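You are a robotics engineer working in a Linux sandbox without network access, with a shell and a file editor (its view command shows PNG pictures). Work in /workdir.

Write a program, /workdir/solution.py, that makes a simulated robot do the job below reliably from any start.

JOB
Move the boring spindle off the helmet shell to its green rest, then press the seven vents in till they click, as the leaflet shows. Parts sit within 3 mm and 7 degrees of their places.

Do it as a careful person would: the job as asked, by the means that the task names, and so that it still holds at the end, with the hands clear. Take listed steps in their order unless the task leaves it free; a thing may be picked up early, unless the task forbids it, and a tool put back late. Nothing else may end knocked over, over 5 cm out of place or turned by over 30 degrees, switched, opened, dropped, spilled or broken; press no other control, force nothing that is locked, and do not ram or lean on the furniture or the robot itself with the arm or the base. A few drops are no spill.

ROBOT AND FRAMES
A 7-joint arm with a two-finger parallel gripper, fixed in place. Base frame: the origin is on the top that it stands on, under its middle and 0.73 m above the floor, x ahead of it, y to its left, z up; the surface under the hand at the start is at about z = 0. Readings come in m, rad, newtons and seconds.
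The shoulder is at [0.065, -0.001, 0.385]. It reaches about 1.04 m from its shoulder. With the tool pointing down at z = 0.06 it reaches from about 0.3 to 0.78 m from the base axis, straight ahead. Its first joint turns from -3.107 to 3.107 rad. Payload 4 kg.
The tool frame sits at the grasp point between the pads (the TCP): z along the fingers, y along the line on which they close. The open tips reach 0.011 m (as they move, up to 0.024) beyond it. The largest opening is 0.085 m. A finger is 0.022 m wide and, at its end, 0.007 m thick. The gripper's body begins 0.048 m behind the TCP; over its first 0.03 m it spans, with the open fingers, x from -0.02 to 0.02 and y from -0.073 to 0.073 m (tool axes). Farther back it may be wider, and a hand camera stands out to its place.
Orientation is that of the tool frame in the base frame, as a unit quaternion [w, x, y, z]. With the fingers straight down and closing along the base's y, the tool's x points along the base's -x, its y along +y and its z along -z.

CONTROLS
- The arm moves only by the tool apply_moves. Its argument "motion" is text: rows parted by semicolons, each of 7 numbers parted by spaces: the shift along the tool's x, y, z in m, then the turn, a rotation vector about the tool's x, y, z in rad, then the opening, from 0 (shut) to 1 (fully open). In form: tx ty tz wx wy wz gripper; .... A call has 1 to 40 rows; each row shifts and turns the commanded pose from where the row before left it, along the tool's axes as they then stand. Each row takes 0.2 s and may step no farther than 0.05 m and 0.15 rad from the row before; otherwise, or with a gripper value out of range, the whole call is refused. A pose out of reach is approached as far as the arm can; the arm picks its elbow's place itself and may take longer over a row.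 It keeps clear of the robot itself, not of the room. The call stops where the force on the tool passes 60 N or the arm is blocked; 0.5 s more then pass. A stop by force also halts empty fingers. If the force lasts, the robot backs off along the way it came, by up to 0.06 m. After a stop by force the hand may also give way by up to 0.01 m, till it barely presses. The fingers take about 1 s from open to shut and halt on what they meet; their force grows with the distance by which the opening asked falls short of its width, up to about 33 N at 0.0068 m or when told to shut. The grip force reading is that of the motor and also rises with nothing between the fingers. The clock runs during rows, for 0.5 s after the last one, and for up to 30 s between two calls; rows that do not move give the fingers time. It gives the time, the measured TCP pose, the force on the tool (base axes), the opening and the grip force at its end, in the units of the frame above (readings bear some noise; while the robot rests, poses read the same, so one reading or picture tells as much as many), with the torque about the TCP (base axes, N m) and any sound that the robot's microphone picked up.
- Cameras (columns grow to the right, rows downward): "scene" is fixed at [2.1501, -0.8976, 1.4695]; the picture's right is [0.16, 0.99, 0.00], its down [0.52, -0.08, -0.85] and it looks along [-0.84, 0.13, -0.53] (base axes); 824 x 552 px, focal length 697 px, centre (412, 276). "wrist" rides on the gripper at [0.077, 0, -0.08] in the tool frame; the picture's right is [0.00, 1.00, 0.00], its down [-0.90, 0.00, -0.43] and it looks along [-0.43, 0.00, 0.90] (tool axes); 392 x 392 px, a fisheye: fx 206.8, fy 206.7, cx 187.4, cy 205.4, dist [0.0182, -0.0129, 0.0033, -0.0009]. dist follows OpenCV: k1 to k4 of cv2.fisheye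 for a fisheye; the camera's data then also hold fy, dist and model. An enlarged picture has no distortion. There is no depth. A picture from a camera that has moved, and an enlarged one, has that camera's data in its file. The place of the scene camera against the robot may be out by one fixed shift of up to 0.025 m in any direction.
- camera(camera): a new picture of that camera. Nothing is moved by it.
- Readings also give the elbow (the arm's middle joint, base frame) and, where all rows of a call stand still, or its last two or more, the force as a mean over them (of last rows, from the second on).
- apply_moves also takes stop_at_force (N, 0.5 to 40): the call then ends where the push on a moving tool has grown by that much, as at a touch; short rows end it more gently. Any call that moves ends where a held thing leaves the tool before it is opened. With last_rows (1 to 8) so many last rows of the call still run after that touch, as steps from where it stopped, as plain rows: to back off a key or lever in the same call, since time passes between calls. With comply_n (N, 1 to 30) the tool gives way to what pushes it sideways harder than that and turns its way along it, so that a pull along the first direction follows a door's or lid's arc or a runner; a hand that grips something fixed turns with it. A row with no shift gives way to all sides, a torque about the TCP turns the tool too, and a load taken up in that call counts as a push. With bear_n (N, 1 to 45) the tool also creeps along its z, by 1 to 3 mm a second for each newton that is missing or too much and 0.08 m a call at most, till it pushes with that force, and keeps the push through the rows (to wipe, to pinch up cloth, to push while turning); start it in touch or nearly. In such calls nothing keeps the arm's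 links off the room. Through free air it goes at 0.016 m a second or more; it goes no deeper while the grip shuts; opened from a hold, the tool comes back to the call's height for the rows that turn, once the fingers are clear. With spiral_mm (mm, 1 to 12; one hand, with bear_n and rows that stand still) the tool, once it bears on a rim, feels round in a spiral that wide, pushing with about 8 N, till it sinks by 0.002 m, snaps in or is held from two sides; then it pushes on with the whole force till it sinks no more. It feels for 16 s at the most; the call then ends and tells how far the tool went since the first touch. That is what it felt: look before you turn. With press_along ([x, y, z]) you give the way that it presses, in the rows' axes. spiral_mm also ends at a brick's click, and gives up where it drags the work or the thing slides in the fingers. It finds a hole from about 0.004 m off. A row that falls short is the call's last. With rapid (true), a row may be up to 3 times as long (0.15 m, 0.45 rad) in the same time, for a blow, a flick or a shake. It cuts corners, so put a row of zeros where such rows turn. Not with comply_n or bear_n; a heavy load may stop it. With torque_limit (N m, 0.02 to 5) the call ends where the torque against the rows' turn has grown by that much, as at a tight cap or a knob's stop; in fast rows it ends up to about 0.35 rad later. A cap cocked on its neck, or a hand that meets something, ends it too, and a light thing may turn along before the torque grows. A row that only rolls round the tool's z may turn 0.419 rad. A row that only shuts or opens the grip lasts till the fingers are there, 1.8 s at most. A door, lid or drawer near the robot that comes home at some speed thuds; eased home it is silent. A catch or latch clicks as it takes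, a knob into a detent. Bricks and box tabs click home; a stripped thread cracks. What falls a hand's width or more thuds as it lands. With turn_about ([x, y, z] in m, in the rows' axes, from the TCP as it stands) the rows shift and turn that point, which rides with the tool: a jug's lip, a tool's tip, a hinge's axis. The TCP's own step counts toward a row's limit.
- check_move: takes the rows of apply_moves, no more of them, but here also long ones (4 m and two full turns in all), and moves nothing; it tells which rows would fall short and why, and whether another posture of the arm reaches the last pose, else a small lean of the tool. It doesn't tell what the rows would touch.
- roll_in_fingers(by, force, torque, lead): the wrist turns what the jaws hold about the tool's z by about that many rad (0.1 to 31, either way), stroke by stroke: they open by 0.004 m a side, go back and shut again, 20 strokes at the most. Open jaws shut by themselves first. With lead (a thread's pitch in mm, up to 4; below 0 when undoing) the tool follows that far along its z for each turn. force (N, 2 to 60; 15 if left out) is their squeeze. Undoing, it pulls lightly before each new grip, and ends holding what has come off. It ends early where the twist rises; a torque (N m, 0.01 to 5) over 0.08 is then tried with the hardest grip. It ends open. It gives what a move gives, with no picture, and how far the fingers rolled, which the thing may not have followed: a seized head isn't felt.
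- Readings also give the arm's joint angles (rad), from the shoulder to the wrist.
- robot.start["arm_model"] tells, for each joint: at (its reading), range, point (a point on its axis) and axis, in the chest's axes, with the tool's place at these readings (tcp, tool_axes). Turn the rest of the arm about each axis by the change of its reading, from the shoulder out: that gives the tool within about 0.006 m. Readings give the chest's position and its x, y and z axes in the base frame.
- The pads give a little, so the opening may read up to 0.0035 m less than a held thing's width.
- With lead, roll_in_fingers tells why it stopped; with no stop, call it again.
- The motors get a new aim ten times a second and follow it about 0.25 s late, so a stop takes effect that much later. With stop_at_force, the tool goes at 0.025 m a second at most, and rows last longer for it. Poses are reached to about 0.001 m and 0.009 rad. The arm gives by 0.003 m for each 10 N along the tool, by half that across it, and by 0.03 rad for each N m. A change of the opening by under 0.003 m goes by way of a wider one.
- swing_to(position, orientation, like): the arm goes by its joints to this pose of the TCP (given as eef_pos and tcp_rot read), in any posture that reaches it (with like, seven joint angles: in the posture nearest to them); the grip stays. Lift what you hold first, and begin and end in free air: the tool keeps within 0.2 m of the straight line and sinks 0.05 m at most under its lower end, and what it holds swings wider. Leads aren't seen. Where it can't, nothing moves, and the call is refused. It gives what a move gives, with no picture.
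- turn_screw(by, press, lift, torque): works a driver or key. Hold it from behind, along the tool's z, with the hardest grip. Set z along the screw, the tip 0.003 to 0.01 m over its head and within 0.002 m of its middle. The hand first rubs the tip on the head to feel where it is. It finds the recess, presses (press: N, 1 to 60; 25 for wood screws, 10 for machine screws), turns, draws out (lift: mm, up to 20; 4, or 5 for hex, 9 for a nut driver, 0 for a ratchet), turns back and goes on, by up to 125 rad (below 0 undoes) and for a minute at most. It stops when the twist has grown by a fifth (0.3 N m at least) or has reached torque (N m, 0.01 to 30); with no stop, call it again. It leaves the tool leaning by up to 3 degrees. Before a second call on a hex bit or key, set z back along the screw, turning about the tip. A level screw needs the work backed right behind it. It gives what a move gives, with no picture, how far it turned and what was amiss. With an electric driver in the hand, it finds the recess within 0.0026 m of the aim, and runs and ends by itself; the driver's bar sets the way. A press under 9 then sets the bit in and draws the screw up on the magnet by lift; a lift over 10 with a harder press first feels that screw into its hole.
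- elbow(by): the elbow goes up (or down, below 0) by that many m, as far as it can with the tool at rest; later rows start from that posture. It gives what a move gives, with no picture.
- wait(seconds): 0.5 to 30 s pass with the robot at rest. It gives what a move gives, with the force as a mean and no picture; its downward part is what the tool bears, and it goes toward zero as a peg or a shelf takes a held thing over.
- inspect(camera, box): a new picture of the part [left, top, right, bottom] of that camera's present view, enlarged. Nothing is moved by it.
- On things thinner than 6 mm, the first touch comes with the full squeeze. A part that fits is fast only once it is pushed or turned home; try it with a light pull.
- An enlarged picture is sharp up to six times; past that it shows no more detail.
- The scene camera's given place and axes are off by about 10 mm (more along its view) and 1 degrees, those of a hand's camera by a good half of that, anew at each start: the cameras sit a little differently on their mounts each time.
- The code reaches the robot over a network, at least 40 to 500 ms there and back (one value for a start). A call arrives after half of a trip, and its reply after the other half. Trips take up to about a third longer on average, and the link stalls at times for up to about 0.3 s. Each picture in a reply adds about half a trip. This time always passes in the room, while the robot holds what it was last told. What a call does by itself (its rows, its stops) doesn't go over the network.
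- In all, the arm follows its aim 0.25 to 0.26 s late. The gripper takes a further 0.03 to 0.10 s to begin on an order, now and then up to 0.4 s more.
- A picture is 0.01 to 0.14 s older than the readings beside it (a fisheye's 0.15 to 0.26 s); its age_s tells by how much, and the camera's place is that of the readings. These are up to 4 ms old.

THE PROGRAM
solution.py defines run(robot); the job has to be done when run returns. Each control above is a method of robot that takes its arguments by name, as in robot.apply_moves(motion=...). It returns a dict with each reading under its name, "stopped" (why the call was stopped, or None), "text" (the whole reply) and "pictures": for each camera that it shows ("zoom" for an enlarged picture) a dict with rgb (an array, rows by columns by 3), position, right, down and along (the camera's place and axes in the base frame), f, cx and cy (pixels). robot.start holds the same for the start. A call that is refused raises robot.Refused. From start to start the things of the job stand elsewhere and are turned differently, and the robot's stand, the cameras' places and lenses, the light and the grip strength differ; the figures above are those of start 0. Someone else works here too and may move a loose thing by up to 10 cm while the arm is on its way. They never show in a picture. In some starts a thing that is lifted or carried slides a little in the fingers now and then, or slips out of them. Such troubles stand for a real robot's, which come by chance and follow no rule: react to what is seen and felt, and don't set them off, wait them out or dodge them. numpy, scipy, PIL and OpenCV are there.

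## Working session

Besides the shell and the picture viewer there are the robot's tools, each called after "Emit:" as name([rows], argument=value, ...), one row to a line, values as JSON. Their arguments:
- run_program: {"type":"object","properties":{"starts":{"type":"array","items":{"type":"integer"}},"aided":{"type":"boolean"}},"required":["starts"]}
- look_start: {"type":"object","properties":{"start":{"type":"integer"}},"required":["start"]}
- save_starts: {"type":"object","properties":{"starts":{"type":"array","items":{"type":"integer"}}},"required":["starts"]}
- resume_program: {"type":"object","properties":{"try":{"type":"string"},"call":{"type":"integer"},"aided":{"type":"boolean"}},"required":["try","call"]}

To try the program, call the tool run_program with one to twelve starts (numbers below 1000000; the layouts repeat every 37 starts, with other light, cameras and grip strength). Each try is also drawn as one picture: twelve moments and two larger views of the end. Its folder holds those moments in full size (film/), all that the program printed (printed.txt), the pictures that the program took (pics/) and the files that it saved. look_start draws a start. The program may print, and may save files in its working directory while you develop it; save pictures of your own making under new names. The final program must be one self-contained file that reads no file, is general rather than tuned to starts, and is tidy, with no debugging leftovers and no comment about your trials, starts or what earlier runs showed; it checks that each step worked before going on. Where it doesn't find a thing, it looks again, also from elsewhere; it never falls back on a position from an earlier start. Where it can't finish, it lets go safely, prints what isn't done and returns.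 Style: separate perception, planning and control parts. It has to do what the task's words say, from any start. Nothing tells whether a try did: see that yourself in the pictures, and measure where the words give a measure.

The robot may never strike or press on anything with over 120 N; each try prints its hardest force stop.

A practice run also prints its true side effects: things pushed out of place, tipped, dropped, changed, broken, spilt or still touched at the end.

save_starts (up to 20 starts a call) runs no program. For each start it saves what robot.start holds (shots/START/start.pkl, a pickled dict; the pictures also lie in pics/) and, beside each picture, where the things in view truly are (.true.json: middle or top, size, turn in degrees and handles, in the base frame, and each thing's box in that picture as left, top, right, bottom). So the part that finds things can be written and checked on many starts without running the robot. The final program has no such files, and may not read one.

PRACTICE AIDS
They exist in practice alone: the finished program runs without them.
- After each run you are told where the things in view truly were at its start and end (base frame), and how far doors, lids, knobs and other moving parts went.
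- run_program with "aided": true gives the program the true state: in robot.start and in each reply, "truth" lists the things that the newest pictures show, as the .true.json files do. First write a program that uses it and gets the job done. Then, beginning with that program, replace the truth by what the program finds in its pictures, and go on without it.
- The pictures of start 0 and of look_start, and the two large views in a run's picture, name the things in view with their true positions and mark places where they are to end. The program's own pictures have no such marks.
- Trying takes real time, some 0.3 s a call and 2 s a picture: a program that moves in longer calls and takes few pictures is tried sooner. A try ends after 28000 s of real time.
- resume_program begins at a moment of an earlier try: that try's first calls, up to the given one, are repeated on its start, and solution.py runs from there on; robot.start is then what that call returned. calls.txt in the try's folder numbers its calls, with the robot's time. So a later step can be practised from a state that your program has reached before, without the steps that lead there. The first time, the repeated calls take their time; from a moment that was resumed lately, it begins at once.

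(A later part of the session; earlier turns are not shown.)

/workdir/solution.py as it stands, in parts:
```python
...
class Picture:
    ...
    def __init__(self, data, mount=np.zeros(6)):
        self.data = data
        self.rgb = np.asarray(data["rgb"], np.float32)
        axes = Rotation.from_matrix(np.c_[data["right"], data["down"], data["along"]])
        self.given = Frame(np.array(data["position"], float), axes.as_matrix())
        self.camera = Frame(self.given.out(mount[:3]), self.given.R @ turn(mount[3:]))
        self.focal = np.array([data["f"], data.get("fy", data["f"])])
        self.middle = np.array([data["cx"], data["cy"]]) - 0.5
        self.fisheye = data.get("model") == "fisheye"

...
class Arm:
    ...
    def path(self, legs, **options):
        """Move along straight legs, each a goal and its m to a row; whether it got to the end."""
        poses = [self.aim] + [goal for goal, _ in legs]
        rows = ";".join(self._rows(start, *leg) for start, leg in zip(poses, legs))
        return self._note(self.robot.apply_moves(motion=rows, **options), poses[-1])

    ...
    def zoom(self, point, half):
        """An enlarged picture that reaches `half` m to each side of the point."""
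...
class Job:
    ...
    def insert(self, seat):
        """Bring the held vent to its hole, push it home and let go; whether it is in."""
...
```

```bash
cd /workdir && sed -n 1950,2341p solution.py; sed -n 1,17p solution.py
```

```text
            seen = find_cap(arm.look(), cap, self.survey.jig)
            if seen is None:
                seen = find_cap(arm.overview(), cap, self.survey.jig)
                anywhere = self.survey.jig.out([*self.chance.uniform(-0.2, 0.2, 2), 0])
                cap = anywhere if seen is None else seen
                continue
            cap = seen
            view = CapView(arm.zoom(cap, 0.15), cap)
            if view.shows_cap:
                views.append(view)
            for count in range(min(len(views), 3), 1, -1):
                spindle = fit_spindle(views[-count:])
                if spindle.score > SURE:
                    return spindle
        raise Setback("the spindle was not found")

    def confirm_spindle(self):
        """Check in a picture from close by that the spindle is where it is thought to be."""
        spindle = self.world.spindle
        view = CapView(self.arm.zoom(spindle.centre, 0.09), spindle.centre)
        seen = settle_spindle([view], [spindle])
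        if not (seen.score > LIKELY and norm(seen.cap - spindle.cap) < 0.006):
            self.world.spindle = replace(spindle, score=0)
            raise Setback("the spindle has moved")

    def pick_spindle(self):
        """Grip the spindle, after a last look from close by."""
        arm, world, spindle = self.arm, self.world, self.world.spindle
        holds = resting_costs(world, self.survey.rest())
        station = self.travel(spindle_stations(world, arm.posture, spindle, holds, self.failed))
        arm.grip(station.opening)
        self.confirm_spindle()
        if arm.line(station.pose, stop_at_force=6):
            arm.grip(0)
        if not (arm.holding and 0.034 < arm.width < 0.049):
            self.failed.append(station.pose)
            world.spindle = replace(spindle, score=0)
            arm.grip(station.opening)
            arm.line(station.entry)
            raise Setback("the grip on the spindle failed")
        self.held, world.spindle = spindle.within(station.pose), None

    def look_at_held_spindle(self):
        """Measure how the spindle sits in the fingers, and return where it is."""
        arm = self.arm
        self.check_grip()
        picture = arm.zoom(arm.tool.out(self.held.out(0.09 * UP)), 0.08)
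        self.check_grip()
        seen = spindle_in_hand(picture, arm.tool, self.held)
        if seen.score > LIKELY:
            self.held = seen
        return self.held.out_of(arm.tool)

    def lift_spindle(self):
        """Lift the spindle till a picture shows that it hangs clear of everything."""
        arm = self.arm

        def shift():
            balls = self.balls()
            return way_out(self.world, np.c_[arm.tool.out(balls[:, :3]), balls[:, 3]])

        for _ in range(4):
            if shift().any():
                arm.line(arm.aim.shifted(shift() + 0.008 * UP), 0.008, stop_at_force=16)
            self.look_at_held_spindle()
            if not shift().any():
                return
        self.failed.append(arm.aim)
        self.release_spindle()
        raise Setback("the spindle could not be lifted clear")

    def seat_spindle(self):
        """Lower the bit into the rest's hole, and let go once the flange is seen to be down."""
        arm, rest = self.arm, self.survey.rest()
        spindle = self.look_at_held_spindle()
        for offset in np.r_[[(0, 0, 0)], 0.002 * spokes(UP, 5)]:
            for _ in range(4):
                upright = Frame(rest + offset, turn_onto(spindle.R[:, 2], UP) @ spindle.R)
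                goal, before = tool_holding(self.held, upright), self.held
                if not arm.line(goal.shifted(UP * (SPINDLE_BIT + 0.01)), 0.01):
                    raise Setback("the spindle could not be brought over its rest")
                spindle = self.look_at_held_spindle()
                if norm(self.held.p - before.p) < 0.0015:
                    break
            arm.line(goal.shifted(-0.012 * UP), 0.003, stop_at_force=7)
            if stands_on(self.look_at_held_spindle(), rest):
                return self.release_spindle()
            arm.line(arm.aim.shifted(UP * (SPINDLE_BIT + 0.01)), 0.005)
            spindle = self.look_at_held_spindle()
        raise Setback("the spindle did not enter its rest")

    def lay_spindle_down(self):
        arm = self.arm
        holds = resting_costs(self.world, self.survey.rest())
        station = self.travel(lay_down_stations(self.world, arm.posture, self.held, holds))
        arm.line(station.pose.shifted(-0.025 * UP), 0.003, stop_at_force=8)
        self.check_grip()
        self.release_spindle()

    def release_spindle(self):
        arm = self.arm
        self.world.spindle, self.held = self.held.out_of(arm.tool), None
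        arm.grip(0.062)
        arm.line(arm.aim.backed(0.07), 0.012)
        self.confirm_spindle()

    # ---- finding vents ----

    def scan(self, picture, cells):
        """Note the vents that the picture shows at the cells, and return them."""
        world, found = self.world, []
        crowded, bolts = cells[world.beside_shell(cells)], world.jig.out(CLAMPS)
        for vent in find_vents(picture, cells, crowded, self.rack_holes, bolts):
            if vent.score < SURE and picture.pixel_size(vent.centre) > 0.00045:
                vent = fit_vent(self.arm.zoom(vent.centre, 0.03), vent.centre, ALL_AXES, 0.005)
            plain = vent.colour in ("red", "blue") and vent.score > LIKELY
            new = all(norm(vent.centre - other.centre) > 0.018 for other in found + world.seated)
            if new and (plain or vent.colour and vent.score > SURE):
                found.append(world.settled(vent, picture.camera.p))
        world.loose = found + [old for old in world.loose
                               if all(norm(old.centre - vent.centre) > 0.018 for vent in found)]
        return found

    def note_vents(self):
        self.arm.grip(WIDE)
        self.search(lambda: len(self.world.loose) >= len(COLLARS), self.survey.jig.p, 1)
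        return True

    def search(self, enough, near, rounds):
        """Look the table over, starting near a point, until `enough` is found."""
        arm, world = self.arm, self.world
        for k in range(rounds):
            cells = world.cells(steps(-0.58, 0.58, 0.02), steps(-0.34, 0.36, 0.02))
            if k == 0:
                cells = cells[np.all(np.abs(world.jig.local(cells)) < (0.43, 0.29, 0.05), 1)]
            visited = []
            for _ in range(12):
                cells = self.scan_from_here(cells, near, enough)
                if enough():
                    return
                weights = 1 / (1 + (norm(cells - near) / 0.25) ** 4)
                options = search_stations(world, arm.posture, cells, weights, visited)
                if not options:
                    break
                visited.append(self.travel(options).pose.out(CAMERA.p))

    def scan_from_here(self, cells, near, enough):
        """Scan the cells that are in good view, tile by tile; returns the others."""
        eye = self.arm.tool.out(CAMERA.p)
        good = self.in_view(cells) & (angle(eye - cells, UP) < 0.7) & (norm(eye - cells) < 0.56)
        unseen, least = np.ones(len(cells), bool), min(6, max(1, good.sum() // 2))
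        while not enough():
            points = cells[good & unseen]
            counts = (norm(points[:, None] - points) < 0.1).sum(1)
            if not len(points) or counts.max() < least:
                break
            picture = self.arm.zoom(points[np.argmax(counts / (1 + norm(points - near)))], 0.115)
            shown = good & picture.shows(cells, 0.016)
            if not (shown & unseen).any():
                break
            self.scan(picture, cells[shown])
            unseen &= ~shown
        return cells[unseen]

    # ---- handling vents ----

    def fit_vent(self, number, seating):
        """One round of getting a vent into its seat; whether it is in."""
        if self.unsettled:
            self.resurvey()
            self.unsettled = False
        seat = self.survey.seat(number)
        if not self.held:
            self.pick(*self.choose(seat.colour, seating), seating)
        if insertable(self.held) and seat_stations(self.world, None, self.held, seat):
            return self.insert(seat)
        self.put_down(seating)
        return False

    def grips(self, vent, seating, anyhow):
        return grasp_stations(self.world, self.arm.posture, vent, seating, self.failed, anyhow,
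                              self.brush)

    def choose(self, colour, seating):
        """The vent of that colour that is best to grip, and the ways to grip it."""
        def known():
            return [vent for vent in self.world.loose if vent.colour == colour]

        if not known():
            self.search(known, self.survey.jig.p if self.lost_at is None else self.lost_at, 3)
        if not known():
            raise DeadEnd(f"no {colour} vent was found")
        for anyhow in (False, True):
            ways = [self.grips(vent, seating, anyhow) for vent in known()]
            choices = [choice for choice in zip(known(), ways) if choice[1]]
            if choices:
                return min(choices, key=lambda choice: choice[1][0].cost)
        self.nudge(known()[-1], seating)
        self.brush = min(self.brush + 0.002, 0.004)
        raise Setback(f"the {colour} vent lies where it cannot be gripped")

    def nudge(self, vent, seating):
        """Push a vent towards a better place if the fingers get at it, and look at it anew."""
        arm, world = self.arm, self.world
        options = nudge_stations(world, arm.posture, vent, seating, self.failed)
        if options:
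            arm.grip(0)
            station = self.travel(options)
            self.failed.append(station.pose)
            arm.line(station.pose, 0.004, stop_at_force=5)
            arm.line(arm.aim.backed(0.04), 0.01, stop_at_force=8)
        self.travel(vantages_round(world, arm.posture, vent.centre, 0.27, [arm.tool.out(CAMERA.p)]))
        arm.grip(WIDE)
        self.look_again(vent)

    def pick(self, vent, options, seating):
        """Grip the vent, after a last look from close by, and lift it."""
        arm, world = self.arm, self.world
        for fresh in (False, True, True, True):
            seen_from = arm.aim
            station = self.travel(options)
            arm.grip(station.opening)
            if fresh and norm(seen_from.p - station.entry.p) < 0.04:
                break
            self.failed.append(station.pose)
            vent = self.look_again(vent)
            self.failed.pop()
            options = self.grips(vent, seating, True)
        arm.line(station.pose, 0.005, stop_at_force=7)
        if norm(arm.tool.p - station.pose.p) < 0.005:
            arm.grip(0)
        if not (arm.holding and arm.width < 0.031):
            self.failed.append(station.pose)
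            arm.grip(station.opening)
            arm.line(station.entry)
            raise Setback("the grip on the vent failed")
        self.held = vent.within(arm.aim)
        world.loose.remove(vent)
        arm.ease_grip()
        lifted = arm.aim.shifted(0.011 * UP)
        arm.path([(lifted, 0.006), (lifted.backed(0.018), 0.01)])
        self.look_in_hand()

    def look_again(self, vent):
        """The vent as it now lies, seen from close by."""
        world = self.world
        x, y, _ = world.jig.local(vent.centre)
        cells = world.cells(steps(x - 0.04, x + 0.04, 0.01), steps(y - 0.04, y + 0.04, 0.01))
        world.loose.remove(vent)
        picture = self.arm.zoom(vent.centre, 0.05)
        found = [seen for seen in self.scan(picture, cells[picture.shows(cells, 0.01)])
                 if seen.colour == vent.colour]
        if not found:
            self.lost_at = vent.centre
            raise Setback("the vent has been moved")
        return min(found, key=lambda seen: norm(seen.centre - vent.centre))

    def look_in_hand(self, play=0.003):
        """Measure how the vent sits in the fingers; whether that is about as it was thought to."""
        arm, before = self.arm, self.held
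        self.check_grip()
        picture = arm.zoom(arm.tool.out(before.centre), 0.024)
        self.check_grip()
        seen = vent_in_hand(picture, arm.tool, before)
        if seen.score > (LIKELY + SURE) / 2:
            self.held = seen
        slid, swung = norm(before.centre - self.held.centre), angle(before.axis, self.held.axis)
        return slid < play and swung < 0.15

    def insert(self, seat):
        """Bring the held vent to its hole, push it home and let go; whether it is in."""
        arm = self.arm
        self.travel(sheltered_stations(self.world, arm.posture, self.held, seat))
        if not self.look_in_hand():
            return False
        goal = tool_for(self.held, seat, arm.aim.R)

        def over(gap):
            return goal.shifted(gap * seat.axis)

        def short(pose):
            return (pose.p - goal.p) @ seat.axis

        def push(depth, force):
            way = -(short(arm.aim) + depth) * seat.axis
            arm.line(arm.aim.shifted(way), 0.001, stop_at_force=force)

        def stuck():
            return arm.holding and not arm.clicked

        arm.heard = ""
        arm.path([(over(HOVER), 0.035), (over(STEM_LENGTH + 0.005), 0.016),
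                  (over(STEM_LENGTH + 0.002), 0.003)])
        if arm.holding:
            arm.grip(0)
            arm.line(over(STEM_LENGTH - 0.002), 0.0025)
        if stuck():
            arm.line(goal, 0.0015, stop_at_force=7)
        if stuck() and short(arm.tool) > STEM_LENGTH - 0.0015:
            arm.feel_in(-seat.axis, 12)
        if arm.holding:
            push(0.008, 18)
        if stuck() and short(arm.tool) < STEM_LENGTH / 2:
            push(0.016, 12)
        if stuck() and short(arm.tool) > STEM_LENGTH / 2:
            arm.line(over(0.03), 0.005)
            if arm.holding:
                self.unsettled = True
                raise Setback("the vent did not enter its hole")
        if arm.holding:
            arm.line(arm.tool)
            arm.grip(RELEASED)
        self.held = None
        arm.line(over(0.05))
        arm.grip(WIDE)
        return self.check_seat(seat)

    def check_seat(self, seat):
        """Whether the vent is home; one that stands proud is pressed with the fingertips."""
        arm = self.arm
        for _ in range(3):
            seen = fit_vent(arm.zoom(seat.centre, 0.03), seat.centre, [seat.axis], 0.008)
            proud = (seen.centre - seat.centre) @ seat.axis
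            if not arm.clicked and (seen.score < LIKELY or seen.colour != seat.colour):
                self.lost_at = seat.centre * [1, 1, 0]
                return False
            if arm.clicked and (proud < 0.004 or seen.score < LIKELY):
                return True
            self.press(seat)
        return proud < 0.002

    def press(self, seat):
        """Press on the vent in that seat with the shut fingers."""
        arm = self.arm
        arm.grip(0)
        tips = [Part(FINGERS_ALONG * (PAD_TIP + HEAD_HALF), -FINGERS_ALONG)]
        for lean in (0.35, -0.35):
            axis = np.array([np.sin(lean), 0, -np.cos(lean)])
            tips.append(Part(PAD_CORNERS[int(lean < 0)] - axis * HEAD_HALF, axis))
        station = self.travel(option for tip in tips
                              for option in seat_stations(self.world, arm.posture, tip, seat)[:3])
        arm.line(station.pose.shifted(-0.009 * seat.axis), 0.0015, stop_at_force=24)
        arm.line(station.entry.shifted(0.015 * seat.axis))
        arm.grip(WIDE)

    def put_down(self, seating):
        """Stand or lay the held vent in a free place, to grip it anew."""
        arm = self.arm
        station = self.travel(put_down_stations(self.world, arm.posture, self.held, seating))
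        target = self.held.out_of(station.pose)
        if not self.look_in_hand(0.008):
            return
        goal = tool_for(self.held, target, arm.aim.R)
        arm.line(goal.shifted(0.006 * UP), 0.008)
        arm.line(goal.shifted(-0.003 * UP), 0.001, stop_at_force=3)
        arm.grip(WIDE)
        self.held = None
        self.world.loose.append(target)
        arm.line(arm.aim.backed(0.055), 0.012)

    def withdraw(self):
        """Put whatever is held down, in a free place if there is one, and lift the hand clear."""
        arm = self.arm

        def let_go():
            if isinstance(self.held, Spindle):
                self.lift_spindle()
                self.lay_spindle_down()
            elif self.held:
                self.put_down(np.zeros(len(LEANS)))
            return not self.held

        try:
            self.attempt(let_go, 3)
        except Setback:
            arm.line(arm.aim.shifted(-arm.aim.p[2] * UP), 0.01, stop_at_force=5)
            arm.grip(arm.width + 0.015)
        arm.line(arm.aim.shifted(0.06 * UP), stop_at_force=10)


def run(robot):
    """Do the job, or as much of it as can be done, and end with the hand empty and clear."""
    job = Job(robot)
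    try:
        job.do()
        print("Done: the spindle is on its rest and the seven vents have clicked in.")
    except (Setback, DeadEnd, robot.Refused) as trouble:
        print(f"Stopped, as {trouble}. Not done: {', '.join(job.left)}.")
    try:
        job.withdraw()
    except robot.Refused as trouble:
        print(f"The hand is not clear, as {trouble}.")
"""Vented helmet shell: park the boring spindle on its rest, then press the seven vents in.

Sections: geometry, drawings, perception, planning, control, the job.
Lengths are in m and angles in rad; coordinates are the base frame's unless named otherwise.
"""
from copy import copy
from dataclasses import dataclass, replace
from itertools import islice, product

import cv2
import numpy as np
from scipy.ndimage import binary_fill_holes, map_coordinates, maximum_filter
from scipy.optimize import least_squares
from scipy.sparse import csr_matrix
from scipy.sparse.csgraph import dijkstra
from scipy.spatial.transform import Rotation
```

```bash
cd /workdir && cat > tools/losses.py <<'E'
import sys,glob,collections
for run in sorted(glob.glob(f'runs/{int(sys.argv[1]):03d}_start*')):
    L=[l.split() for l in open(run+'/calls.txt')]
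    out=[]
    for i in range(2,len(L)):
        if L[i][3]=='wait' and float(L[i][1])-float(L[i-1][1])>2.3 and L[i-1][3]=='apply_moves':
            out.append((L[i][0],L[i][1],round(float(L[i][1])-float(L[i-1][1]),1)))
    print(run,out)
E
python tools/losses.py 40; echo; python tools/losses.py 41; grep -n "pause(" solution.py
```

```text
runs/040_start101 [('168', '254.0', 2.7)]
runs/040_start102 [('217', '306.4', 2.7)]
runs/040_start109 [('184', '333.1', 2.8)]
runs/040_start27 [('94', '146.1', 2.6)]
runs/040_start6 []
runs/040_start70 [('304', '425.5', 2.5)]
runs/040_start73 [('79', '140.2', 2.8)]
runs/040_start76 []
runs/040_start81 []
runs/040_start86 [('168', '315.9', 2.8), ('278', '509.8', 2.9), ('296', '543.1', 2.9), ('467', '838.7', 2.9)]
runs/040_start92 []
runs/040_start95 [('252', '371.7', 2.7), ('312', '473.6', 2.7), ('344', '564.4', 2.7)]

runs/041_start121 []
runs/041_start122 []
runs/041_start123 [('255', '366.8', 2.6), ('295', '427.6', 2.6), ('380', '544.3', 2.6), ('402', '580.6', 2.6)]
runs/041_start124 [('107', '173.0', 2.7), ('217', '340.3', 2.7), ('431', '708.2', 2.7)]
runs/041_start125 []
runs/041_start126 []
runs/041_start127 []
runs/041_start128 []
runs/041_start129 [('119', '180.1', 2.6), ('366', '528.4', 2.6)]
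runs/041_start130 [('177', '250.6', 2.6)]
runs/041_start131 []
runs/041_start132 [('173', '245.7', 2.6), ('343', '486.7', 2.6)]
1723:    def pause(self, seconds):
1728:            self.pause(0.5)
1743:            self.pause(0.5)
1805:        arm.pause(2)
```

```bash
cd /workdir && ls runs | sed 's/_.*//' | sort | uniq -c | tail -16 | tr '\n' ';'; echo; for r in 29 30 31 32 33 34 35 36 37 38; do python tools/losses.py $r 2>/dev/null; done
```

```text
     12 026;      2 027;      2 028;     12 029;      1 030;      1 031;      1 032;      6 033;      1 034;      1 035;     12 036;      1 037;      1 038;      2 039;     12 040;     12 041;
runs/029_start100 []
runs/029_start101 [('141', '289.9', 2.7)]
runs/029_start102 [('158', '285.2', 2.6), ('175', '321.3', 2.6), ('256', '461.8', 2.7), ('345', '664.6', 2.6)]
runs/029_start103 []
runs/029_start104 []
runs/029_start105 []
runs/029_start106 []
runs/029_start107 []
runs/029_start96 []
runs/029_start97 []
runs/029_start98 []
runs/029_start99 [('82', '183.1', 2.7), ('185', '460.8', 2.6)]
runs/030_start101 []
runs/031_start101 []
runs/032_start102 [('158', '283.2', 2.6), ('175', '320.8', 2.6), ('256', '460.9', 2.6)]
runs/033_start76 [('298', '658.8', 2.8), ('597', '1220.0', 2.8), ('946', '1906.5', 2.8)]
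runs/033_start78 []
runs/033_start81 [('152', '315.3', 2.6), ('197', '394.1', 2.6), ('218', '433.9', 2.6), ('497', '894.7', 2.6)]
runs/033_start86 [('130', '321.1', 2.9), ('175', '423.1', 2.8), ('393', '869.0', 2.9), ('752', '1563.8', 2.9), ('775', '1629.3', 2.8)]
runs/033_start90 []
runs/033_start95 []
runs/034_start101 []
runs/035_start101 []
runs/036_start108 []
runs/036_start109 [('411', '697.2', 2.9)]
runs/036_start110 []
runs/036_start111 [('84', '219.8', 2.8)]
runs/036_start112 [('195', '452.3', 2.8)]
runs/036_start113 []
runs/036_start114 []
runs/036_start115 []
runs/036_start116 []
runs/036_start117 []
runs/036_start118 []
runs/036_start119 []
runs/037_start109 []
runs/038_start120 []
```

```bash
cd /workdir && python - <<'E'
for s,cs in {123:[255,295,380,402],124:[107,217,431],129:[119,366],130:[177],132:[173,343]}.items():
    L=[l.split() for l in open(f'runs/041_start{s}/calls.txt')]
    for c in cs:
        print(s,c,' '.join(f"{L[i][3][:5]}+{float(L[i][1])-float(L[i-1][1]):.1f}" for i in range(c-13,c)))
E
```

```text
123 255 swing+2.7 check+0.1 wait+1.1 inspe+0.1 apply+2.2 check+0.1 apply+3.0 apply+1.2 apply+0.8 apply+2.4 apply+1.1 apply+1.2 wait+2.6
123 295 inspe+0.1 apply+2.1 check+0.1 apply+2.8 apply+1.4 apply+1.4 apply+1.4 wait+1.1 inspe+0.0 swing+3.2 apply+1.0 apply+1.2 wait+2.6
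123 380 check+0.1 apply+1.0 apply+2.8 apply+1.2 apply+1.3 apply+1.5 wait+1.1 inspe+0.1 swing+3.1 swing+1.8 apply+0.9 apply+2.0 wait+2.6
123 402 inspe+0.1 apply+2.0 check+0.1 apply+3.0 apply+1.4 apply+1.3 apply+1.4 wait+1.1 inspe+0.1 swing+2.9 apply+1.0 apply+1.2 wait+2.6
124 107 apply+1.5 check+0.3 apply+3.7 apply+1.5 apply+1.5 apply+1.5 wait+1.2 inspe+0.3 swing+2.4 swing+4.8 apply+2.1 apply+1.3 wait+2.7
124 217 apply+1.5 apply+1.5 wait+1.2 inspe+0.2 swing+1.9 swing+7.4 swing+1.6 swing+1.4 swing+2.1 swing+2.2 apply+0.8 apply+1.4 wait+2.7
124 431 inspe+0.2 apply+4.1 check+0.2 apply+3.2 apply+1.3 apply+0.9 apply+1.5 wait+1.3 inspe+0.2 swing+1.9 apply+0.9 apply+1.8 wait+2.7
129 119 apply+1.2 apply+1.3 apply+1.5 wait+1.1 inspe+0.1 swing+2.9 swing+2.4 swing+1.9 swing+1.7 swing+2.7 apply+1.0 apply+1.2 wait+2.6
129 366 apply+1.4 check+0.1 apply+2.8 apply+1.3 apply+0.8 apply+1.4 wait+1.1 inspe+0.0 swing+1.5 swing+2.4 apply+1.2 apply+1.2 wait+2.6
130 177 apply+1.3 check+0.1 apply+2.8 apply+1.2 apply+0.8 apply+1.4 wait+1.0 inspe+0.1 swing+3.8 swing+5.9 apply+1.2 apply+1.2 wait+2.6
132 173 inspe+0.0 apply+1.7 check+0.1 apply+2.7 apply+1.2 apply+1.2 apply+1.4 wait+1.0 inspe+0.1 swing+3.4 apply+1.0 apply+1.9 wait+2.6
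132 343 check+0.1 apply+2.8 apply+1.1 apply+1.2 apply+1.5 wait+1.1 inspe+0.1 swing+2.1 swing+1.5 swing+2.5 apply+1.1 apply+1.1 wait+2.6
```

Emit:
run_program(starts=[133,134,135,136,137,138,139,140,141,142,143,144])

```text
start 133: the program ran to its end; ended at 609 s after 343 calls; force stops 0; side effects: none; picture: runs/042_start133/film.png
truly, at the start (base frame, m): boring spindle middle [0.413, 0.327, 0.242], turned 0.0 degrees; red vent middle [0.256, 0.118, 0.011], turned -55.0 degrees; blue vent middle [0.587, 0.132, 0.011], turned 165.0 degrees; yellow vent middle [0.33, 0.13, 0.012], turned 149.0 degrees; yellow vent middle [0.441, 0.499, 0.011], turned -158.0 degrees; blue vent middle [0.135, 0.343, 0.022], turned 88.0 degrees; red vent middle [0.78, 0.398, 0.021], turned -22.0 degrees; white vent middle [0.428, 0.12, 0.011], turned -65.0 degrees
truly, at the end (base frame, m): boring spindle middle [0.605, 0.413, 0.206], turned 0.0 degrees; red vent middle [0.468, 0.358, 0.169], turned -135.0 degrees; blue vent middle [0.413, 0.276, 0.169], turned 76.0 degrees; yellow vent middle [0.359, 0.358, 0.168], turned 126.0 degrees; yellow vent middle [0.357, 0.295, 0.168], turned 149.0 degrees; blue vent middle [0.413, 0.381, 0.169], turned 76.0 degrees; red vent middle [0.462, 0.298, 0.169], turned -97.0 degrees; white vent middle [0.413, 0.327, 0.183], turned 54.0 degrees; helmet shell jig middle [0.448, 0.328, 0.095], turned 0.0 degrees; shell vent kit board middle [0.43, 0.323, 0.011], turned 0.0 degrees
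Done: the spindle is on its rest and the seven vents have clicked in.

start 134: the program ran to its end; ended at 754 s after 441 calls; force stops 0; side effects: none; picture: runs/042_start134/film.png
truly, at the start (base frame, m): boring spindle middle [0.417, 0.045, 0.242], turned -45.0 degrees; red vent middle [0.207, -0.059, 0.011], turned -117.0 degrees; blue vent middle [0.298, -0.114, 0.012], turned 106.0 degrees; yellow vent middle [0.616, 0.089, 0.011], turned -73.0 degrees; yellow vent middle [0.651, -0.206, 0.021], turned 45.0 degrees; blue vent middle [0.544, 0.217, 0.011], turned 144.0 degrees; red vent middle [0.687, -0.184, 0.021], turned -6.0 degrees; white vent middle [0.255, 0.302, 0.021], turned 177.0 degrees; shell vent leaflet middle [0.378, 0.463, 0.133], turned -45.0 degrees; helmet shell jig middle [0.442, 0.022, 0.095], turned -45.0 degrees
truly, at the end (base frame, m): boring spindle middle [0.614, -0.03, 0.206], turned -45.0 degrees; red vent middle [0.478, 0.029, 0.169], turned -138.0 degrees; blue vent middle [0.381, 0.01, 0.168], turned -51.0 degrees; yellow vent middle [0.401, 0.105, 0.168], turned 7.0 degrees; yellow vent middle [0.355, 0.062, 0.168], turned -145.0 degrees; blue vent middle [0.455, 0.084, 0.168], turned -145.0 degrees; red vent middle [0.432, -0.01, 0.168], turned -86.0 degrees; white vent middle [0.417, 0.045, 0.183], turned 117.0 degrees; helmet shell jig middle [0.442, 0.022, 0.095], turned -45.0 degrees; shell vent kit board middle [0.426, 0.03, 0.011], turned -45.0 degrees
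Done: the spindle is on its rest and the seven vents have clicked in.

start 135: the program ran to its end; ended at 604 s after 338 calls; force stops 0; side effects: none; picture: runs/042_start135/film.png
truly, at the start (base frame, m): boring spindle middle [0.453, 0.01, 0.242], turned -45.0 degrees; red vent middle [0.152, 0.056, 0.012], turned -45.0 degrees; blue vent middle [0.762, -0.118, 0.021], turned -110.0 degrees; yellow vent middle [0.23, -0.019, 0.011], turned -48.0 degrees; yellow vent middle [0.63, -0.312, 0.021], turned 145.0 degrees; blue vent middle [0.244, 0.262, 0.021], turned -73.0 degrees; red vent middle [0.53, -0.294, 0.021], turned 55.0 degrees; white vent middle [0.204, 0.153, 0.021], turned 72.0 degrees
truly, at the end (base frame, m): boring spindle middle [0.649, -0.065, 0.206], turned -45.0 degrees; red vent middle [0.513, -0.006, 0.168], turned -47.0 degrees; blue vent middle [0.49, 0.048, 0.168], turned -42.0 degrees; yellow vent middle [0.436, 0.07, 0.168], turned -97.0 degrees; yellow vent middle [0.39, 0.027, 0.168], turned -84.0 degrees; blue vent middle [0.416, -0.025, 0.168], turned -155.0 degrees; red vent middle [0.467, -0.046, 0.168], turned 15.0 degrees; white vent middle [0.453, 0.01, 0.183], turned 10.0 degrees; helmet shell jig middle [0.478, -0.014, 0.095], turned -45.0 degrees; shell vent kit board middle [0.462, -0.005, 0.011], turned -45.0 degrees
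Done: the spindle is on its rest and the seven vents have clicked in.

start 136: the program ran to its end; ended at 707 s after 384 calls; force stops 0; side effects: none; picture: runs/042_start136/film.png
truly, at the start (base frame, m): boring spindle middle [0.488, -0.026, 0.242], turned -45.0 degrees; red vent middle [0.277, 0.156, 0.021], turned 100.0 degrees; blue vent middle [0.766, -0.233, 0.021], turned -130.0 degrees; yellow vent middle [0.354, 0.243, 0.021], turned -169.0 degrees; yellow vent middle [0.501, -0.319, 0.011], turned 111.0 degrees; blue vent middle [0.265, -0.071, 0.011], turned -6.0 degrees; red vent middle [0.723, -0.345, 0.021], turned 160.0 degrees; white vent middle [0.405, 0.17, 0.022], turned -110.0 degrees
truly, at the end (base frame, m): boring spindle middle [0.684, -0.101, 0.206], turned -45.0 degrees; red vent middle [0.502, -0.081, 0.168], turned 165.0 degrees; blue vent middle [0.526, 0.013, 0.168], turned 155.0 degrees; yellow vent middle [0.426, -0.009, 0.168], turned 76.0 degrees; yellow vent middle [0.472, 0.034, 0.168], turned -106.0 degrees; blue vent middle [0.452, -0.061, 0.169], turned 147.0 degrees; red vent middle [0.549, -0.042, 0.169], turned -166.0 degrees; white vent middle [0.488, -0.026, 0.183], turned -145.0 degrees; helmet shell jig middle [0.513, -0.049, 0.095], turned -45.0 degrees; shell vent kit board middle [0.497, -0.04, 0.011], turned -45.0 degrees
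Done: the spindle is on its rest and the seven vents have clicked in.

start 137: the program ran to its end; ended at 397 s after 300 calls; force stops 0; side effects: none; picture: runs/042_start137/film.png
truly, at the start (base frame, m): boring spindle middle [0.414, 0.277, 0.242], turned 0.0 degrees; red vent middle [0.146, 0.244, 0.021], turned -68.0 degrees; blue vent middle [0.471, 0.077, 0.011], turned 1.0 degrees; yellow vent middle [0.185, 0.378, 0.024], turned 0.0 degrees; yellow vent middle [0.778, 0.256, 0.021], turned 175.0 degrees; blue vent middle [0.12, 0.396, 0.021], turned -93.0 degrees; red vent middle [0.575, 0.097, 0.011], turned 88.0 degrees; white vent middle [0.133, 0.185, 0.021], turned 138.0 degrees
truly, at the end (base frame, m): boring spindle middle [0.605, 0.362, 0.206], turned 0.0 degrees; red vent middle [0.468, 0.308, 0.169], turned -165.0 degrees; blue vent middle [0.413, 0.331, 0.168], turned 51.0 degrees; yellow vent middle [0.357, 0.245, 0.168], turned 22.0 degrees; yellow vent middle [0.359, 0.308, 0.169], turned -67.0 degrees; blue vent middle [0.412, 0.226, 0.168], turned -172.0 degrees; red vent middle [0.462, 0.248, 0.169], turned 98.0 degrees; white vent middle [0.414, 0.277, 0.183], turned 95.0 degrees; helmet shell jig middle [0.448, 0.278, 0.095], turned 0.0 degrees; shell vent kit board middle [0.43, 0.273, 0.011], turned 0.0 degrees
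Done: the spindle is on its rest and the seven vents have clicked in.

start 138: the program ran to its end; ended at 582 s after 359 calls; force stops 0; side effects: none; picture: runs/042_start138/film.png
truly, at the start (base frame, m): boring spindle middle [0.453, 0.01, 0.242], turned -45.0 degrees; red vent middle [0.195, 0.133, 0.021], turned 84.0 degrees; blue vent middle [0.425, -0.295, 0.011], turned 58.0 degrees; yellow vent middle [0.152, 0.17, 0.021], turned 43.0 degrees; yellow vent middle [0.533, -0.353, 0.012], turned 107.0 degrees; blue vent middle [0.33, 0.165, 0.022], turned 22.0 degrees; red vent middle [0.739, -0.081, 0.021], turned 21.0 degrees; white vent middle [0.266, 0.263, 0.021], turned 142.0 degrees; helmet shell jig middle [0.478, -0.014, 0.095], turned -45.0 degrees; shell vent kit board middle [0.462, -0.005, 0.011], turned -45.0 degrees
truly, at the end (base frame, m): boring spindle middle [0.649, -0.065, 0.206], turned -45.0 degrees; red vent middle [0.513, -0.006, 0.169], turned -125.0 degrees; blue vent middle [0.49, 0.048, 0.168], turned 171.0 degrees; yellow vent middle [0.39, 0.027, 0.168], turned 42.0 degrees; yellow vent middle [0.436, 0.07, 0.168], turned -63.0 degrees; blue vent middle [0.416, -0.025, 0.169], turned -64.0 degrees; red vent middle [0.467, -0.046, 0.169], turned 35.0 degrees; white vent middle [0.453, 0.01, 0.183], turned -8.0 degrees; helmet shell jig middle [0.478, -0.014, 0.095], turned -45.0 degrees; shell vent kit board middle [0.462, -0.005, 0.011], turned -45.0 degrees
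Done: the spindle is on its rest and the seven vents have clicked in.

start 139: the program ran to its end; ended at 482 s after 316 calls; force stops 0; side effects: none; picture: runs/042_start139/film.png
truly, at the start (base frame, m): boring spindle middle [0.264, 0.327, 0.242], turned 0.0 degrees; red vent middle [-0.004, 0.234, 0.021], turned 159.0 degrees; blue vent middle [0.644, 0.402, 0.021], turned -75.0 degrees; yellow vent middle [0.005, 0.458, 0.021], turned 167.0 degrees; yellow vent middle [0.591, 0.245, 0.021], turned 3.0 degrees; blue vent middle [-0.013, 0.399, 0.022], turned 90.0 degrees; red vent middle [0.343, 0.142, 0.011], turned 39.0 degrees; white vent middle [-0.014, 0.312, 0.021], turned -85.0 degrees
truly, at the end (base frame, m): boring spindle middle [0.455, 0.413, 0.206], turned 0.0 degrees; red vent middle [0.318, 0.359, 0.168], turned -65.0 degrees; blue vent middle [0.263, 0.276, 0.168], turned 73.0 degrees; yellow vent middle [0.209, 0.358, 0.168], turned 153.0 degrees; blue vent middle [0.263, 0.381, 0.168], turned -42.0 degrees; red vent middle [0.313, 0.298, 0.169], turned -130.0 degrees; white vent middle [0.264, 0.327, 0.183], turned -154.0 degrees; helmet shell jig middle [0.298, 0.328, 0.095], turned 0.0 degrees; shell vent kit board middle [0.28, 0.323, 0.011], turned 0.0 degrees
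Done: the spindle is on its rest and the seven vents have clicked in.

start 140: the program ran to its end; ended at 493 s after 326 calls; force stops 0; side effects: none; picture: runs/042_start140/film.png
truly, at the start (base frame, m): boring spindle middle [0.364, 0.327, 0.242], turned 0.0 degrees; red vent middle [0.095, 0.364, 0.021], turned 146.0 degrees; blue vent middle [0.403, 0.122, 0.011], turned 175.0 degrees; yellow vent middle [0.047, 0.463, 0.021], turned -36.0 degrees; yellow vent middle [0.682, 0.15, 0.011], turned -94.0 degrees; red vent middle [0.723, 0.414, 0.021], turned 114.0 degrees; white vent middle [0.059, 0.293, 0.021], turned -157.0 degrees
truly, at the end (base frame, m): boring spindle middle [0.555, 0.413, 0.206], turned -1.0 degrees; red vent middle [0.418, 0.359, 0.168], turned 137.0 degrees; blue vent middle [0.363, 0.277, 0.168], turned -169.0 degrees; yellow vent middle [0.307, 0.295, 0.168], turned -33.0 degrees; yellow vent middle [0.309, 0.358, 0.168], turned 46.0 degrees; blue vent middle [0.363, 0.381, 0.168], turned 115.0 degrees; red vent middle [0.412, 0.298, 0.169], turned 39.0 degrees; white vent middle [0.364, 0.327, 0.183], turned 116.0 degrees; helmet shell jig middle [0.398, 0.328, 0.095], turned 0.0 degrees; shell vent kit board middle [0.38, 0.323, 0.011], turned 0.0 degrees
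Done: the spindle is on its rest and the seven vents have clicked in.

start 141: the program ran to its end; ended at 600 s after 416 calls; force stops 0; side effects: none; picture: runs/042_start141/film.png
truly, at the start (base frame, m): boring spindle middle [0.364, 0.327, 0.242], turned 0.0 degrees; red vent middle [0.156, 0.121, 0.011], turned 50.0 degrees; blue vent middle [0.383, 0.15, 0.011], turned 82.0 degrees; yellow vent middle [0.199, 0.135, 0.011], turned 87.0 degrees; yellow vent middle [0.646, 0.466, 0.021], turned -118.0 degrees; blue vent middle [0.07, 0.35, 0.021], turned -75.0 degrees; red vent middle [0.497, 0.143, 0.011], turned -153.0 degrees; white vent middle [0.04, 0.251, 0.021], turned -167.0 degrees
truly, at the end (base frame, m): boring spindle middle [0.555, 0.413, 0.206], turned -1.0 degrees; red vent middle [0.418, 0.358, 0.168], turned 170.0 degrees; blue vent middle [0.363, 0.381, 0.168], turned 132.0 degrees; yellow vent middle [0.309, 0.358, 0.169], turned -65.0 degrees; blue vent middle [0.362, 0.276, 0.169], turned -152.0 degrees; red vent middle [0.412, 0.298, 0.169], turned -135.0 degrees; white vent middle [0.363, 0.327, 0.183], turned 130.0 degrees; helmet shell jig middle [0.398, 0.328, 0.095], turned 0.0 degrees; shell vent kit board middle [0.38, 0.323, 0.011], turned 0.0 degrees
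Done: the spindle is on its rest and the seven vents have clicked in.

start 142: the program ran to its end; ended at 475 s after 264 calls; force stops 0; side effects: none; picture: runs/042_start142/film.png
truly, at the start (base frame, m): boring spindle middle [0.327, 0.237, 0.242], turned -90.0 degrees; red vent middle [0.461, 0.502, 0.021], turned -64.0 degrees; blue vent middle [0.504, 0.175, 0.011], turned 20.0 degrees; yellow vent middle [0.345, 0.525, 0.021], turned -75.0 degrees; yellow vent middle [0.429, -0.103, 0.021], turned -77.0 degrees; blue vent middle [0.122, 0.414, 0.011], turned 5.0 degrees; red vent middle [0.346, -0.15, 0.021], turned 3.0 degrees; white vent middle [0.463, 0.558, 0.021], turned -168.0 degrees
truly, at the end (base frame, m): boring spindle middle [0.413, 0.045, 0.206], turned -90.0 degrees; red vent middle [0.359, 0.183, 0.168], turned -115.0 degrees; blue vent middle [0.381, 0.238, 0.168], turned 40.0 degrees; yellow vent middle [0.295, 0.293, 0.168], turned -36.0 degrees; yellow vent middle [0.358, 0.291, 0.168], turned 53.0 degrees; blue vent middle [0.276, 0.238, 0.169], turned 15.0 degrees; red vent middle [0.298, 0.188, 0.169], turned 11.0 degrees; white vent middle [0.327, 0.237, 0.183], turned -120.0 degrees; helmet shell jig middle [0.328, 0.203, 0.095], turned -90.0 degrees; shell vent kit board middle [0.323, 0.22, 0.011], turned -90.0 degrees
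Done: the spindle is on its rest and the seven vents have clicked in.

start 143: the program ran to its end; ended at 392 s after 274 calls; force stops 0; side effects: none; picture: runs/042_start143/film.png
truly, at the start (base frame, m): boring spindle middle [0.488, -0.026, 0.242], turned -45.0 degrees; red vent middle [0.389, -0.191, 0.011], turned -128.0 degrees; blue vent middle [0.743, -0.183, 0.021], turned 50.0 degrees; yellow vent middle [0.235, 0.141, 0.021], turned -159.0 degrees; yellow vent middle [0.611, -0.363, 0.021], turned -146.0 degrees; blue vent middle [0.204, -0.03, 0.011], turned -110.0 degrees; red vent middle [0.473, -0.279, 0.011], turned 71.0 degrees; white vent middle [0.287, -0.069, 0.011], turned 44.0 degrees
truly, at the end (base frame, m): boring spindle middle [0.685, -0.1, 0.206], turned -45.0 degrees; red vent middle [0.549, -0.042, 0.168], turned -139.0 degrees; blue vent middle [0.452, -0.061, 0.169], turned -143.0 degrees; yellow vent middle [0.472, 0.034, 0.169], turned 122.0 degrees; yellow vent middle [0.426, -0.009, 0.168], turned 4.0 degrees; blue vent middle [0.526, 0.013, 0.168], turned 101.0 degrees; red vent middle [0.502, -0.081, 0.168], turned 31.0 degrees; white vent middle [0.488, -0.026, 0.183], turned 41.0 degrees; helmet shell jig middle [0.513, -0.049, 0.095], turned -45.0 degrees; shell vent kit board middle [0.497, -0.04, 0.011], turned -45.0 degrees
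Done: the spindle is on its rest and the seven vents have clicked in.

start 144: the program ran to its end; ended at 462 s after 324 calls; force stops 0; side effects: none; picture: runs/042_start144/film.png
truly, at the start (base frame, m): boring spindle middle [0.364, 0.327, 0.242], turned 0.0 degrees; red vent middle [0.412, 0.127, 0.011], turned -130.0 degrees; blue vent middle [0.676, 0.187, 0.021], turned -49.0 degrees; yellow vent middle [0.04, 0.391, 0.021], turned 2.0 degrees; yellow vent middle [0.648, 0.405, 0.021], turned 128.0 degrees; blue vent middle [0.086, 0.342, 0.021], turned 58.0 degrees; red vent middle [0.755, 0.305, 0.021], turned -80.0 degrees; white vent middle [0.097, 0.266, 0.021], turned 43.0 degrees; helmet shell jig middle [0.398, 0.328, 0.095], turned 0.0 degrees; shell vent kit board middle [0.38, 0.323, 0.011], turned 0.0 degrees
truly, at the end (base frame, m): boring spindle middle [0.555, 0.413, 0.206], turned -1.0 degrees; red vent middle [0.418, 0.358, 0.168], turned -84.0 degrees; blue vent middle [0.362, 0.276, 0.169], turned -160.0 degrees; yellow vent middle [0.307, 0.295, 0.168], turned 12.0 degrees; blue vent middle [0.363, 0.381, 0.168], turned -4.0 degrees; red vent middle [0.412, 0.298, 0.169], turned -134.0 degrees; white vent middle [0.364, 0.327, 0.183], turned -2.0 degrees; helmet shell jig middle [0.398, 0.328, 0.095], turned 0.0 degrees; shell vent kit board middle [0.38, 0.323, 0.011], turned 0.0 degrees
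Done: the spindle is on its rest and the seven vents have clicked in.
```

```bash
cd /workdir; python tools/losses.py 42; sed -n 235,312p solution.py | head -30; python - <<'E'
import json,glob,numpy as np,cv2,sys
sys.path.insert(0,'.')
import solution as S
rows=[]
for s,p in {139:(0.207,0.295,0.168),141:(0.307,0.295,0.168),144:(0.309,0.358,0.168)}.items():
    p=np.array(p); tiles=[]
    for f in sorted(glob.glob(f'runs/042_start{s}/pics/*zoom.json')):
        d=json.load(open(f))
        v=p-np.array(d['position']); z=v@np.array(d['along'])
        u=d['cx']+d['f']*(v@np.array(d['right']))/z; w=d['cy']+d['f']*(v@np.array(d['down']))/z
        im=cv2.imread(f[:-5]+'.png')
        if z>0 and 20<u<im.shape[1]-20 and 20<w<im.shape[0]-20 and z<0.5:
            r=int(0.04*d['f']/z)
            t=cv2.getRectSubPix(im,(2*r,2*r),(float(u),float(w)))
            t=cv2.resize(t,(200,200)); cv2.putText(t,f'{s} '+f[-13:-10],(2,14),0,0.5,(0,255,0),1)
            tiles.append(t)
    tiles=tiles[-7:]
    while len(tiles)<7: tiles.append(np.zeros_like(tiles[0]))
    rows.append(np.hstack(tiles))
cv2.imwrite('view/y42.png',np.vstack(rows))
E
ls runs/042_start144/film
```

```text
runs/042_start133 []
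runs/042_start134 []
runs/042_start135 []
runs/042_start136 [('167', '311.5', 2.9), ('244', '453.4', 3.0)]
runs/042_start137 []
runs/042_start138 []
runs/042_start139 []
runs/042_start140 []
runs/042_start141 [('285', '391.4', 2.6), ('330', '471.0', 2.6)]
runs/042_start142 []
runs/042_start143 []
runs/042_start144 []
class Picture:
    """An image with its camera. `mount` is the camera's error: a shift and a turn."""

    def __init__(self, data, mount=np.zeros(6)):
        self.data = data
        self.rgb = np.asarray(data["rgb"], np.float32)
        axes = Rotation.from_matrix(np.c_[data["right"], data["down"], data["along"]])
        self.given = Frame(np.array(data["position"], float), axes.as_matrix())
        self.camera = Frame(self.given.out(mount[:3]), self.given.R @ turn(mount[3:]))
        self.focal = np.array([data["f"], data.get("fy", data["f"])])
        self.middle = np.array([data["cx"], data["cy"]]) - 0.5
        self.fisheye = data.get("model") == "fisheye"

    def _stretch(self, theta):
        return np.polyval(np.r_[self.data["dist"][::-1], 1], theta ** 2)

    def project(self, points):
        v = self.camera.local(points)
        if not self.fisheye:
            return v[..., :2] / np.maximum(v[..., 2:], 1e-6) * self.focal + self.middle
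        theta = np.arctan2(norm(v[..., :2]), v[..., 2])
        radius = theta * self._stretch(theta)
        return unit(v[..., :2]) * radius[..., None] * self.focal + self.middle

    def rays(self, pixels):
        xy = (np.asarray(pixels, float) - self.middle) / self.focal
        if not self.fisheye:
            return unit(np.concatenate([xy, np.ones_like(xy[..., :1])], -1)) @ self.camera.R.T
        theta = norm(xy)
        for _ in range(6):
00_0s.png
01_28s.png
02_55s.png
03_80s.png
04_105s.png
05_131s.png
06_163s.png
07_203s.png
08_253s.png
09_315s.png
10_394s.png
11_462s.png
```

View /workdir/view/y42.png

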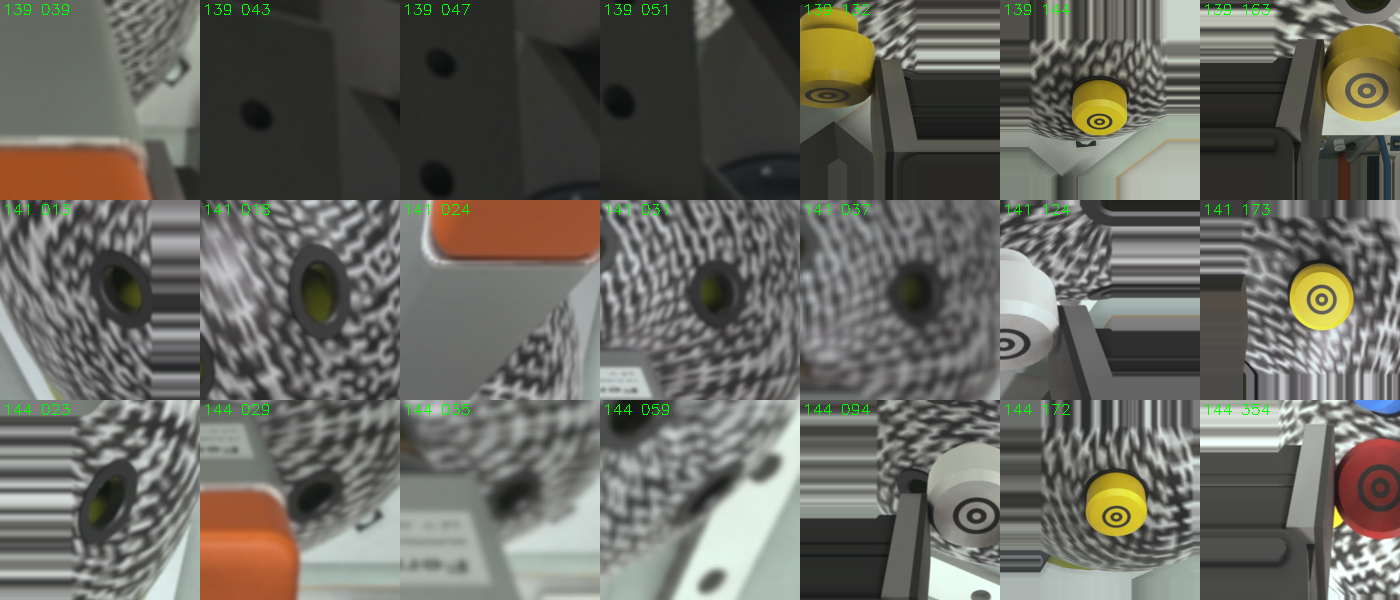

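```bash
cd /workdir && md5sum solution.py final_041.py && grep -nE "open\(|truth|pickle|imwrite|np\.(load|save)|#dbg" solution.py; grep -n "print(" solution.py; grep -nE "^\s*#" solution.py | grep -v "====" | head -30
```

```text
06a029d32207724de741db04a833fe38  solution.py
06a029d32207724de741db04a833fe38  final_041.py
2335:        print("Done: the spindle is on its rest and the seven vents have clicked in.")
2337:        print(f"Stopped, as {trouble}. Not done: {', '.join(job.left)}.")
2341:        print(f"The hand is not clear, as {trouble}.")
19:# Geometry
144:# Drawings
147:# A vent's outline as (radius, height over the middle of its head), from stem to top.
160:# The jig's frame lies under the crown hole, with x towards the rest and y towards the leaflet.
161:# The collars are listed in the leaflet's order, each with the colour of its vent.
175:# The rest's cup and its leg, as upright cylinders (x, y, radius, from z, to z).
178:# The shell: a flat brim, an upright wall with these radii all round, and a dome on that.
184:# Board, jig plate and racks as (x from, x to, y from, y to, top).
188:# Convex bodies as faces (outward normal, offset): the leaflet on its stand and the two walls.
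192:# The spindle's outline as (half width, corner radius, height over the foot of its flange): bit,
193:# pilot, flange, neck and nose are round; collar, body and cap are square.
202:# The robot: its links, its joint ranges, and the stand as a box and as upright cylinders.
203:# The first joint's range ends at the stand's mast, as the arm cannot get round to its far side.
231:# Perception
371:# The round marks that the camera is calibrated on, in groups that are fixed to each other:
372:# (marks, their radius, how far the group may stand from its drawn place).
462:# How far a survey's numbers may be out: at first, and when only the jig may have been nudged.
465:# The collars stand proud, which biases the fitted mount; this offsets that near the hand.
891:# Planning
1392:# Openings for going round a vent and for letting one go; how far over its seat a vent is lined up.
1397:# What a grip costs after which the vent can only be stood up, laid on its side, or moved.
1609:# Control
1753:# The job
1855:    # ---- finding the jig ----
1919:    # ---- the spindle ----
2056:    # ---- finding vents ----
2114:    # ---- handling vents ----
```

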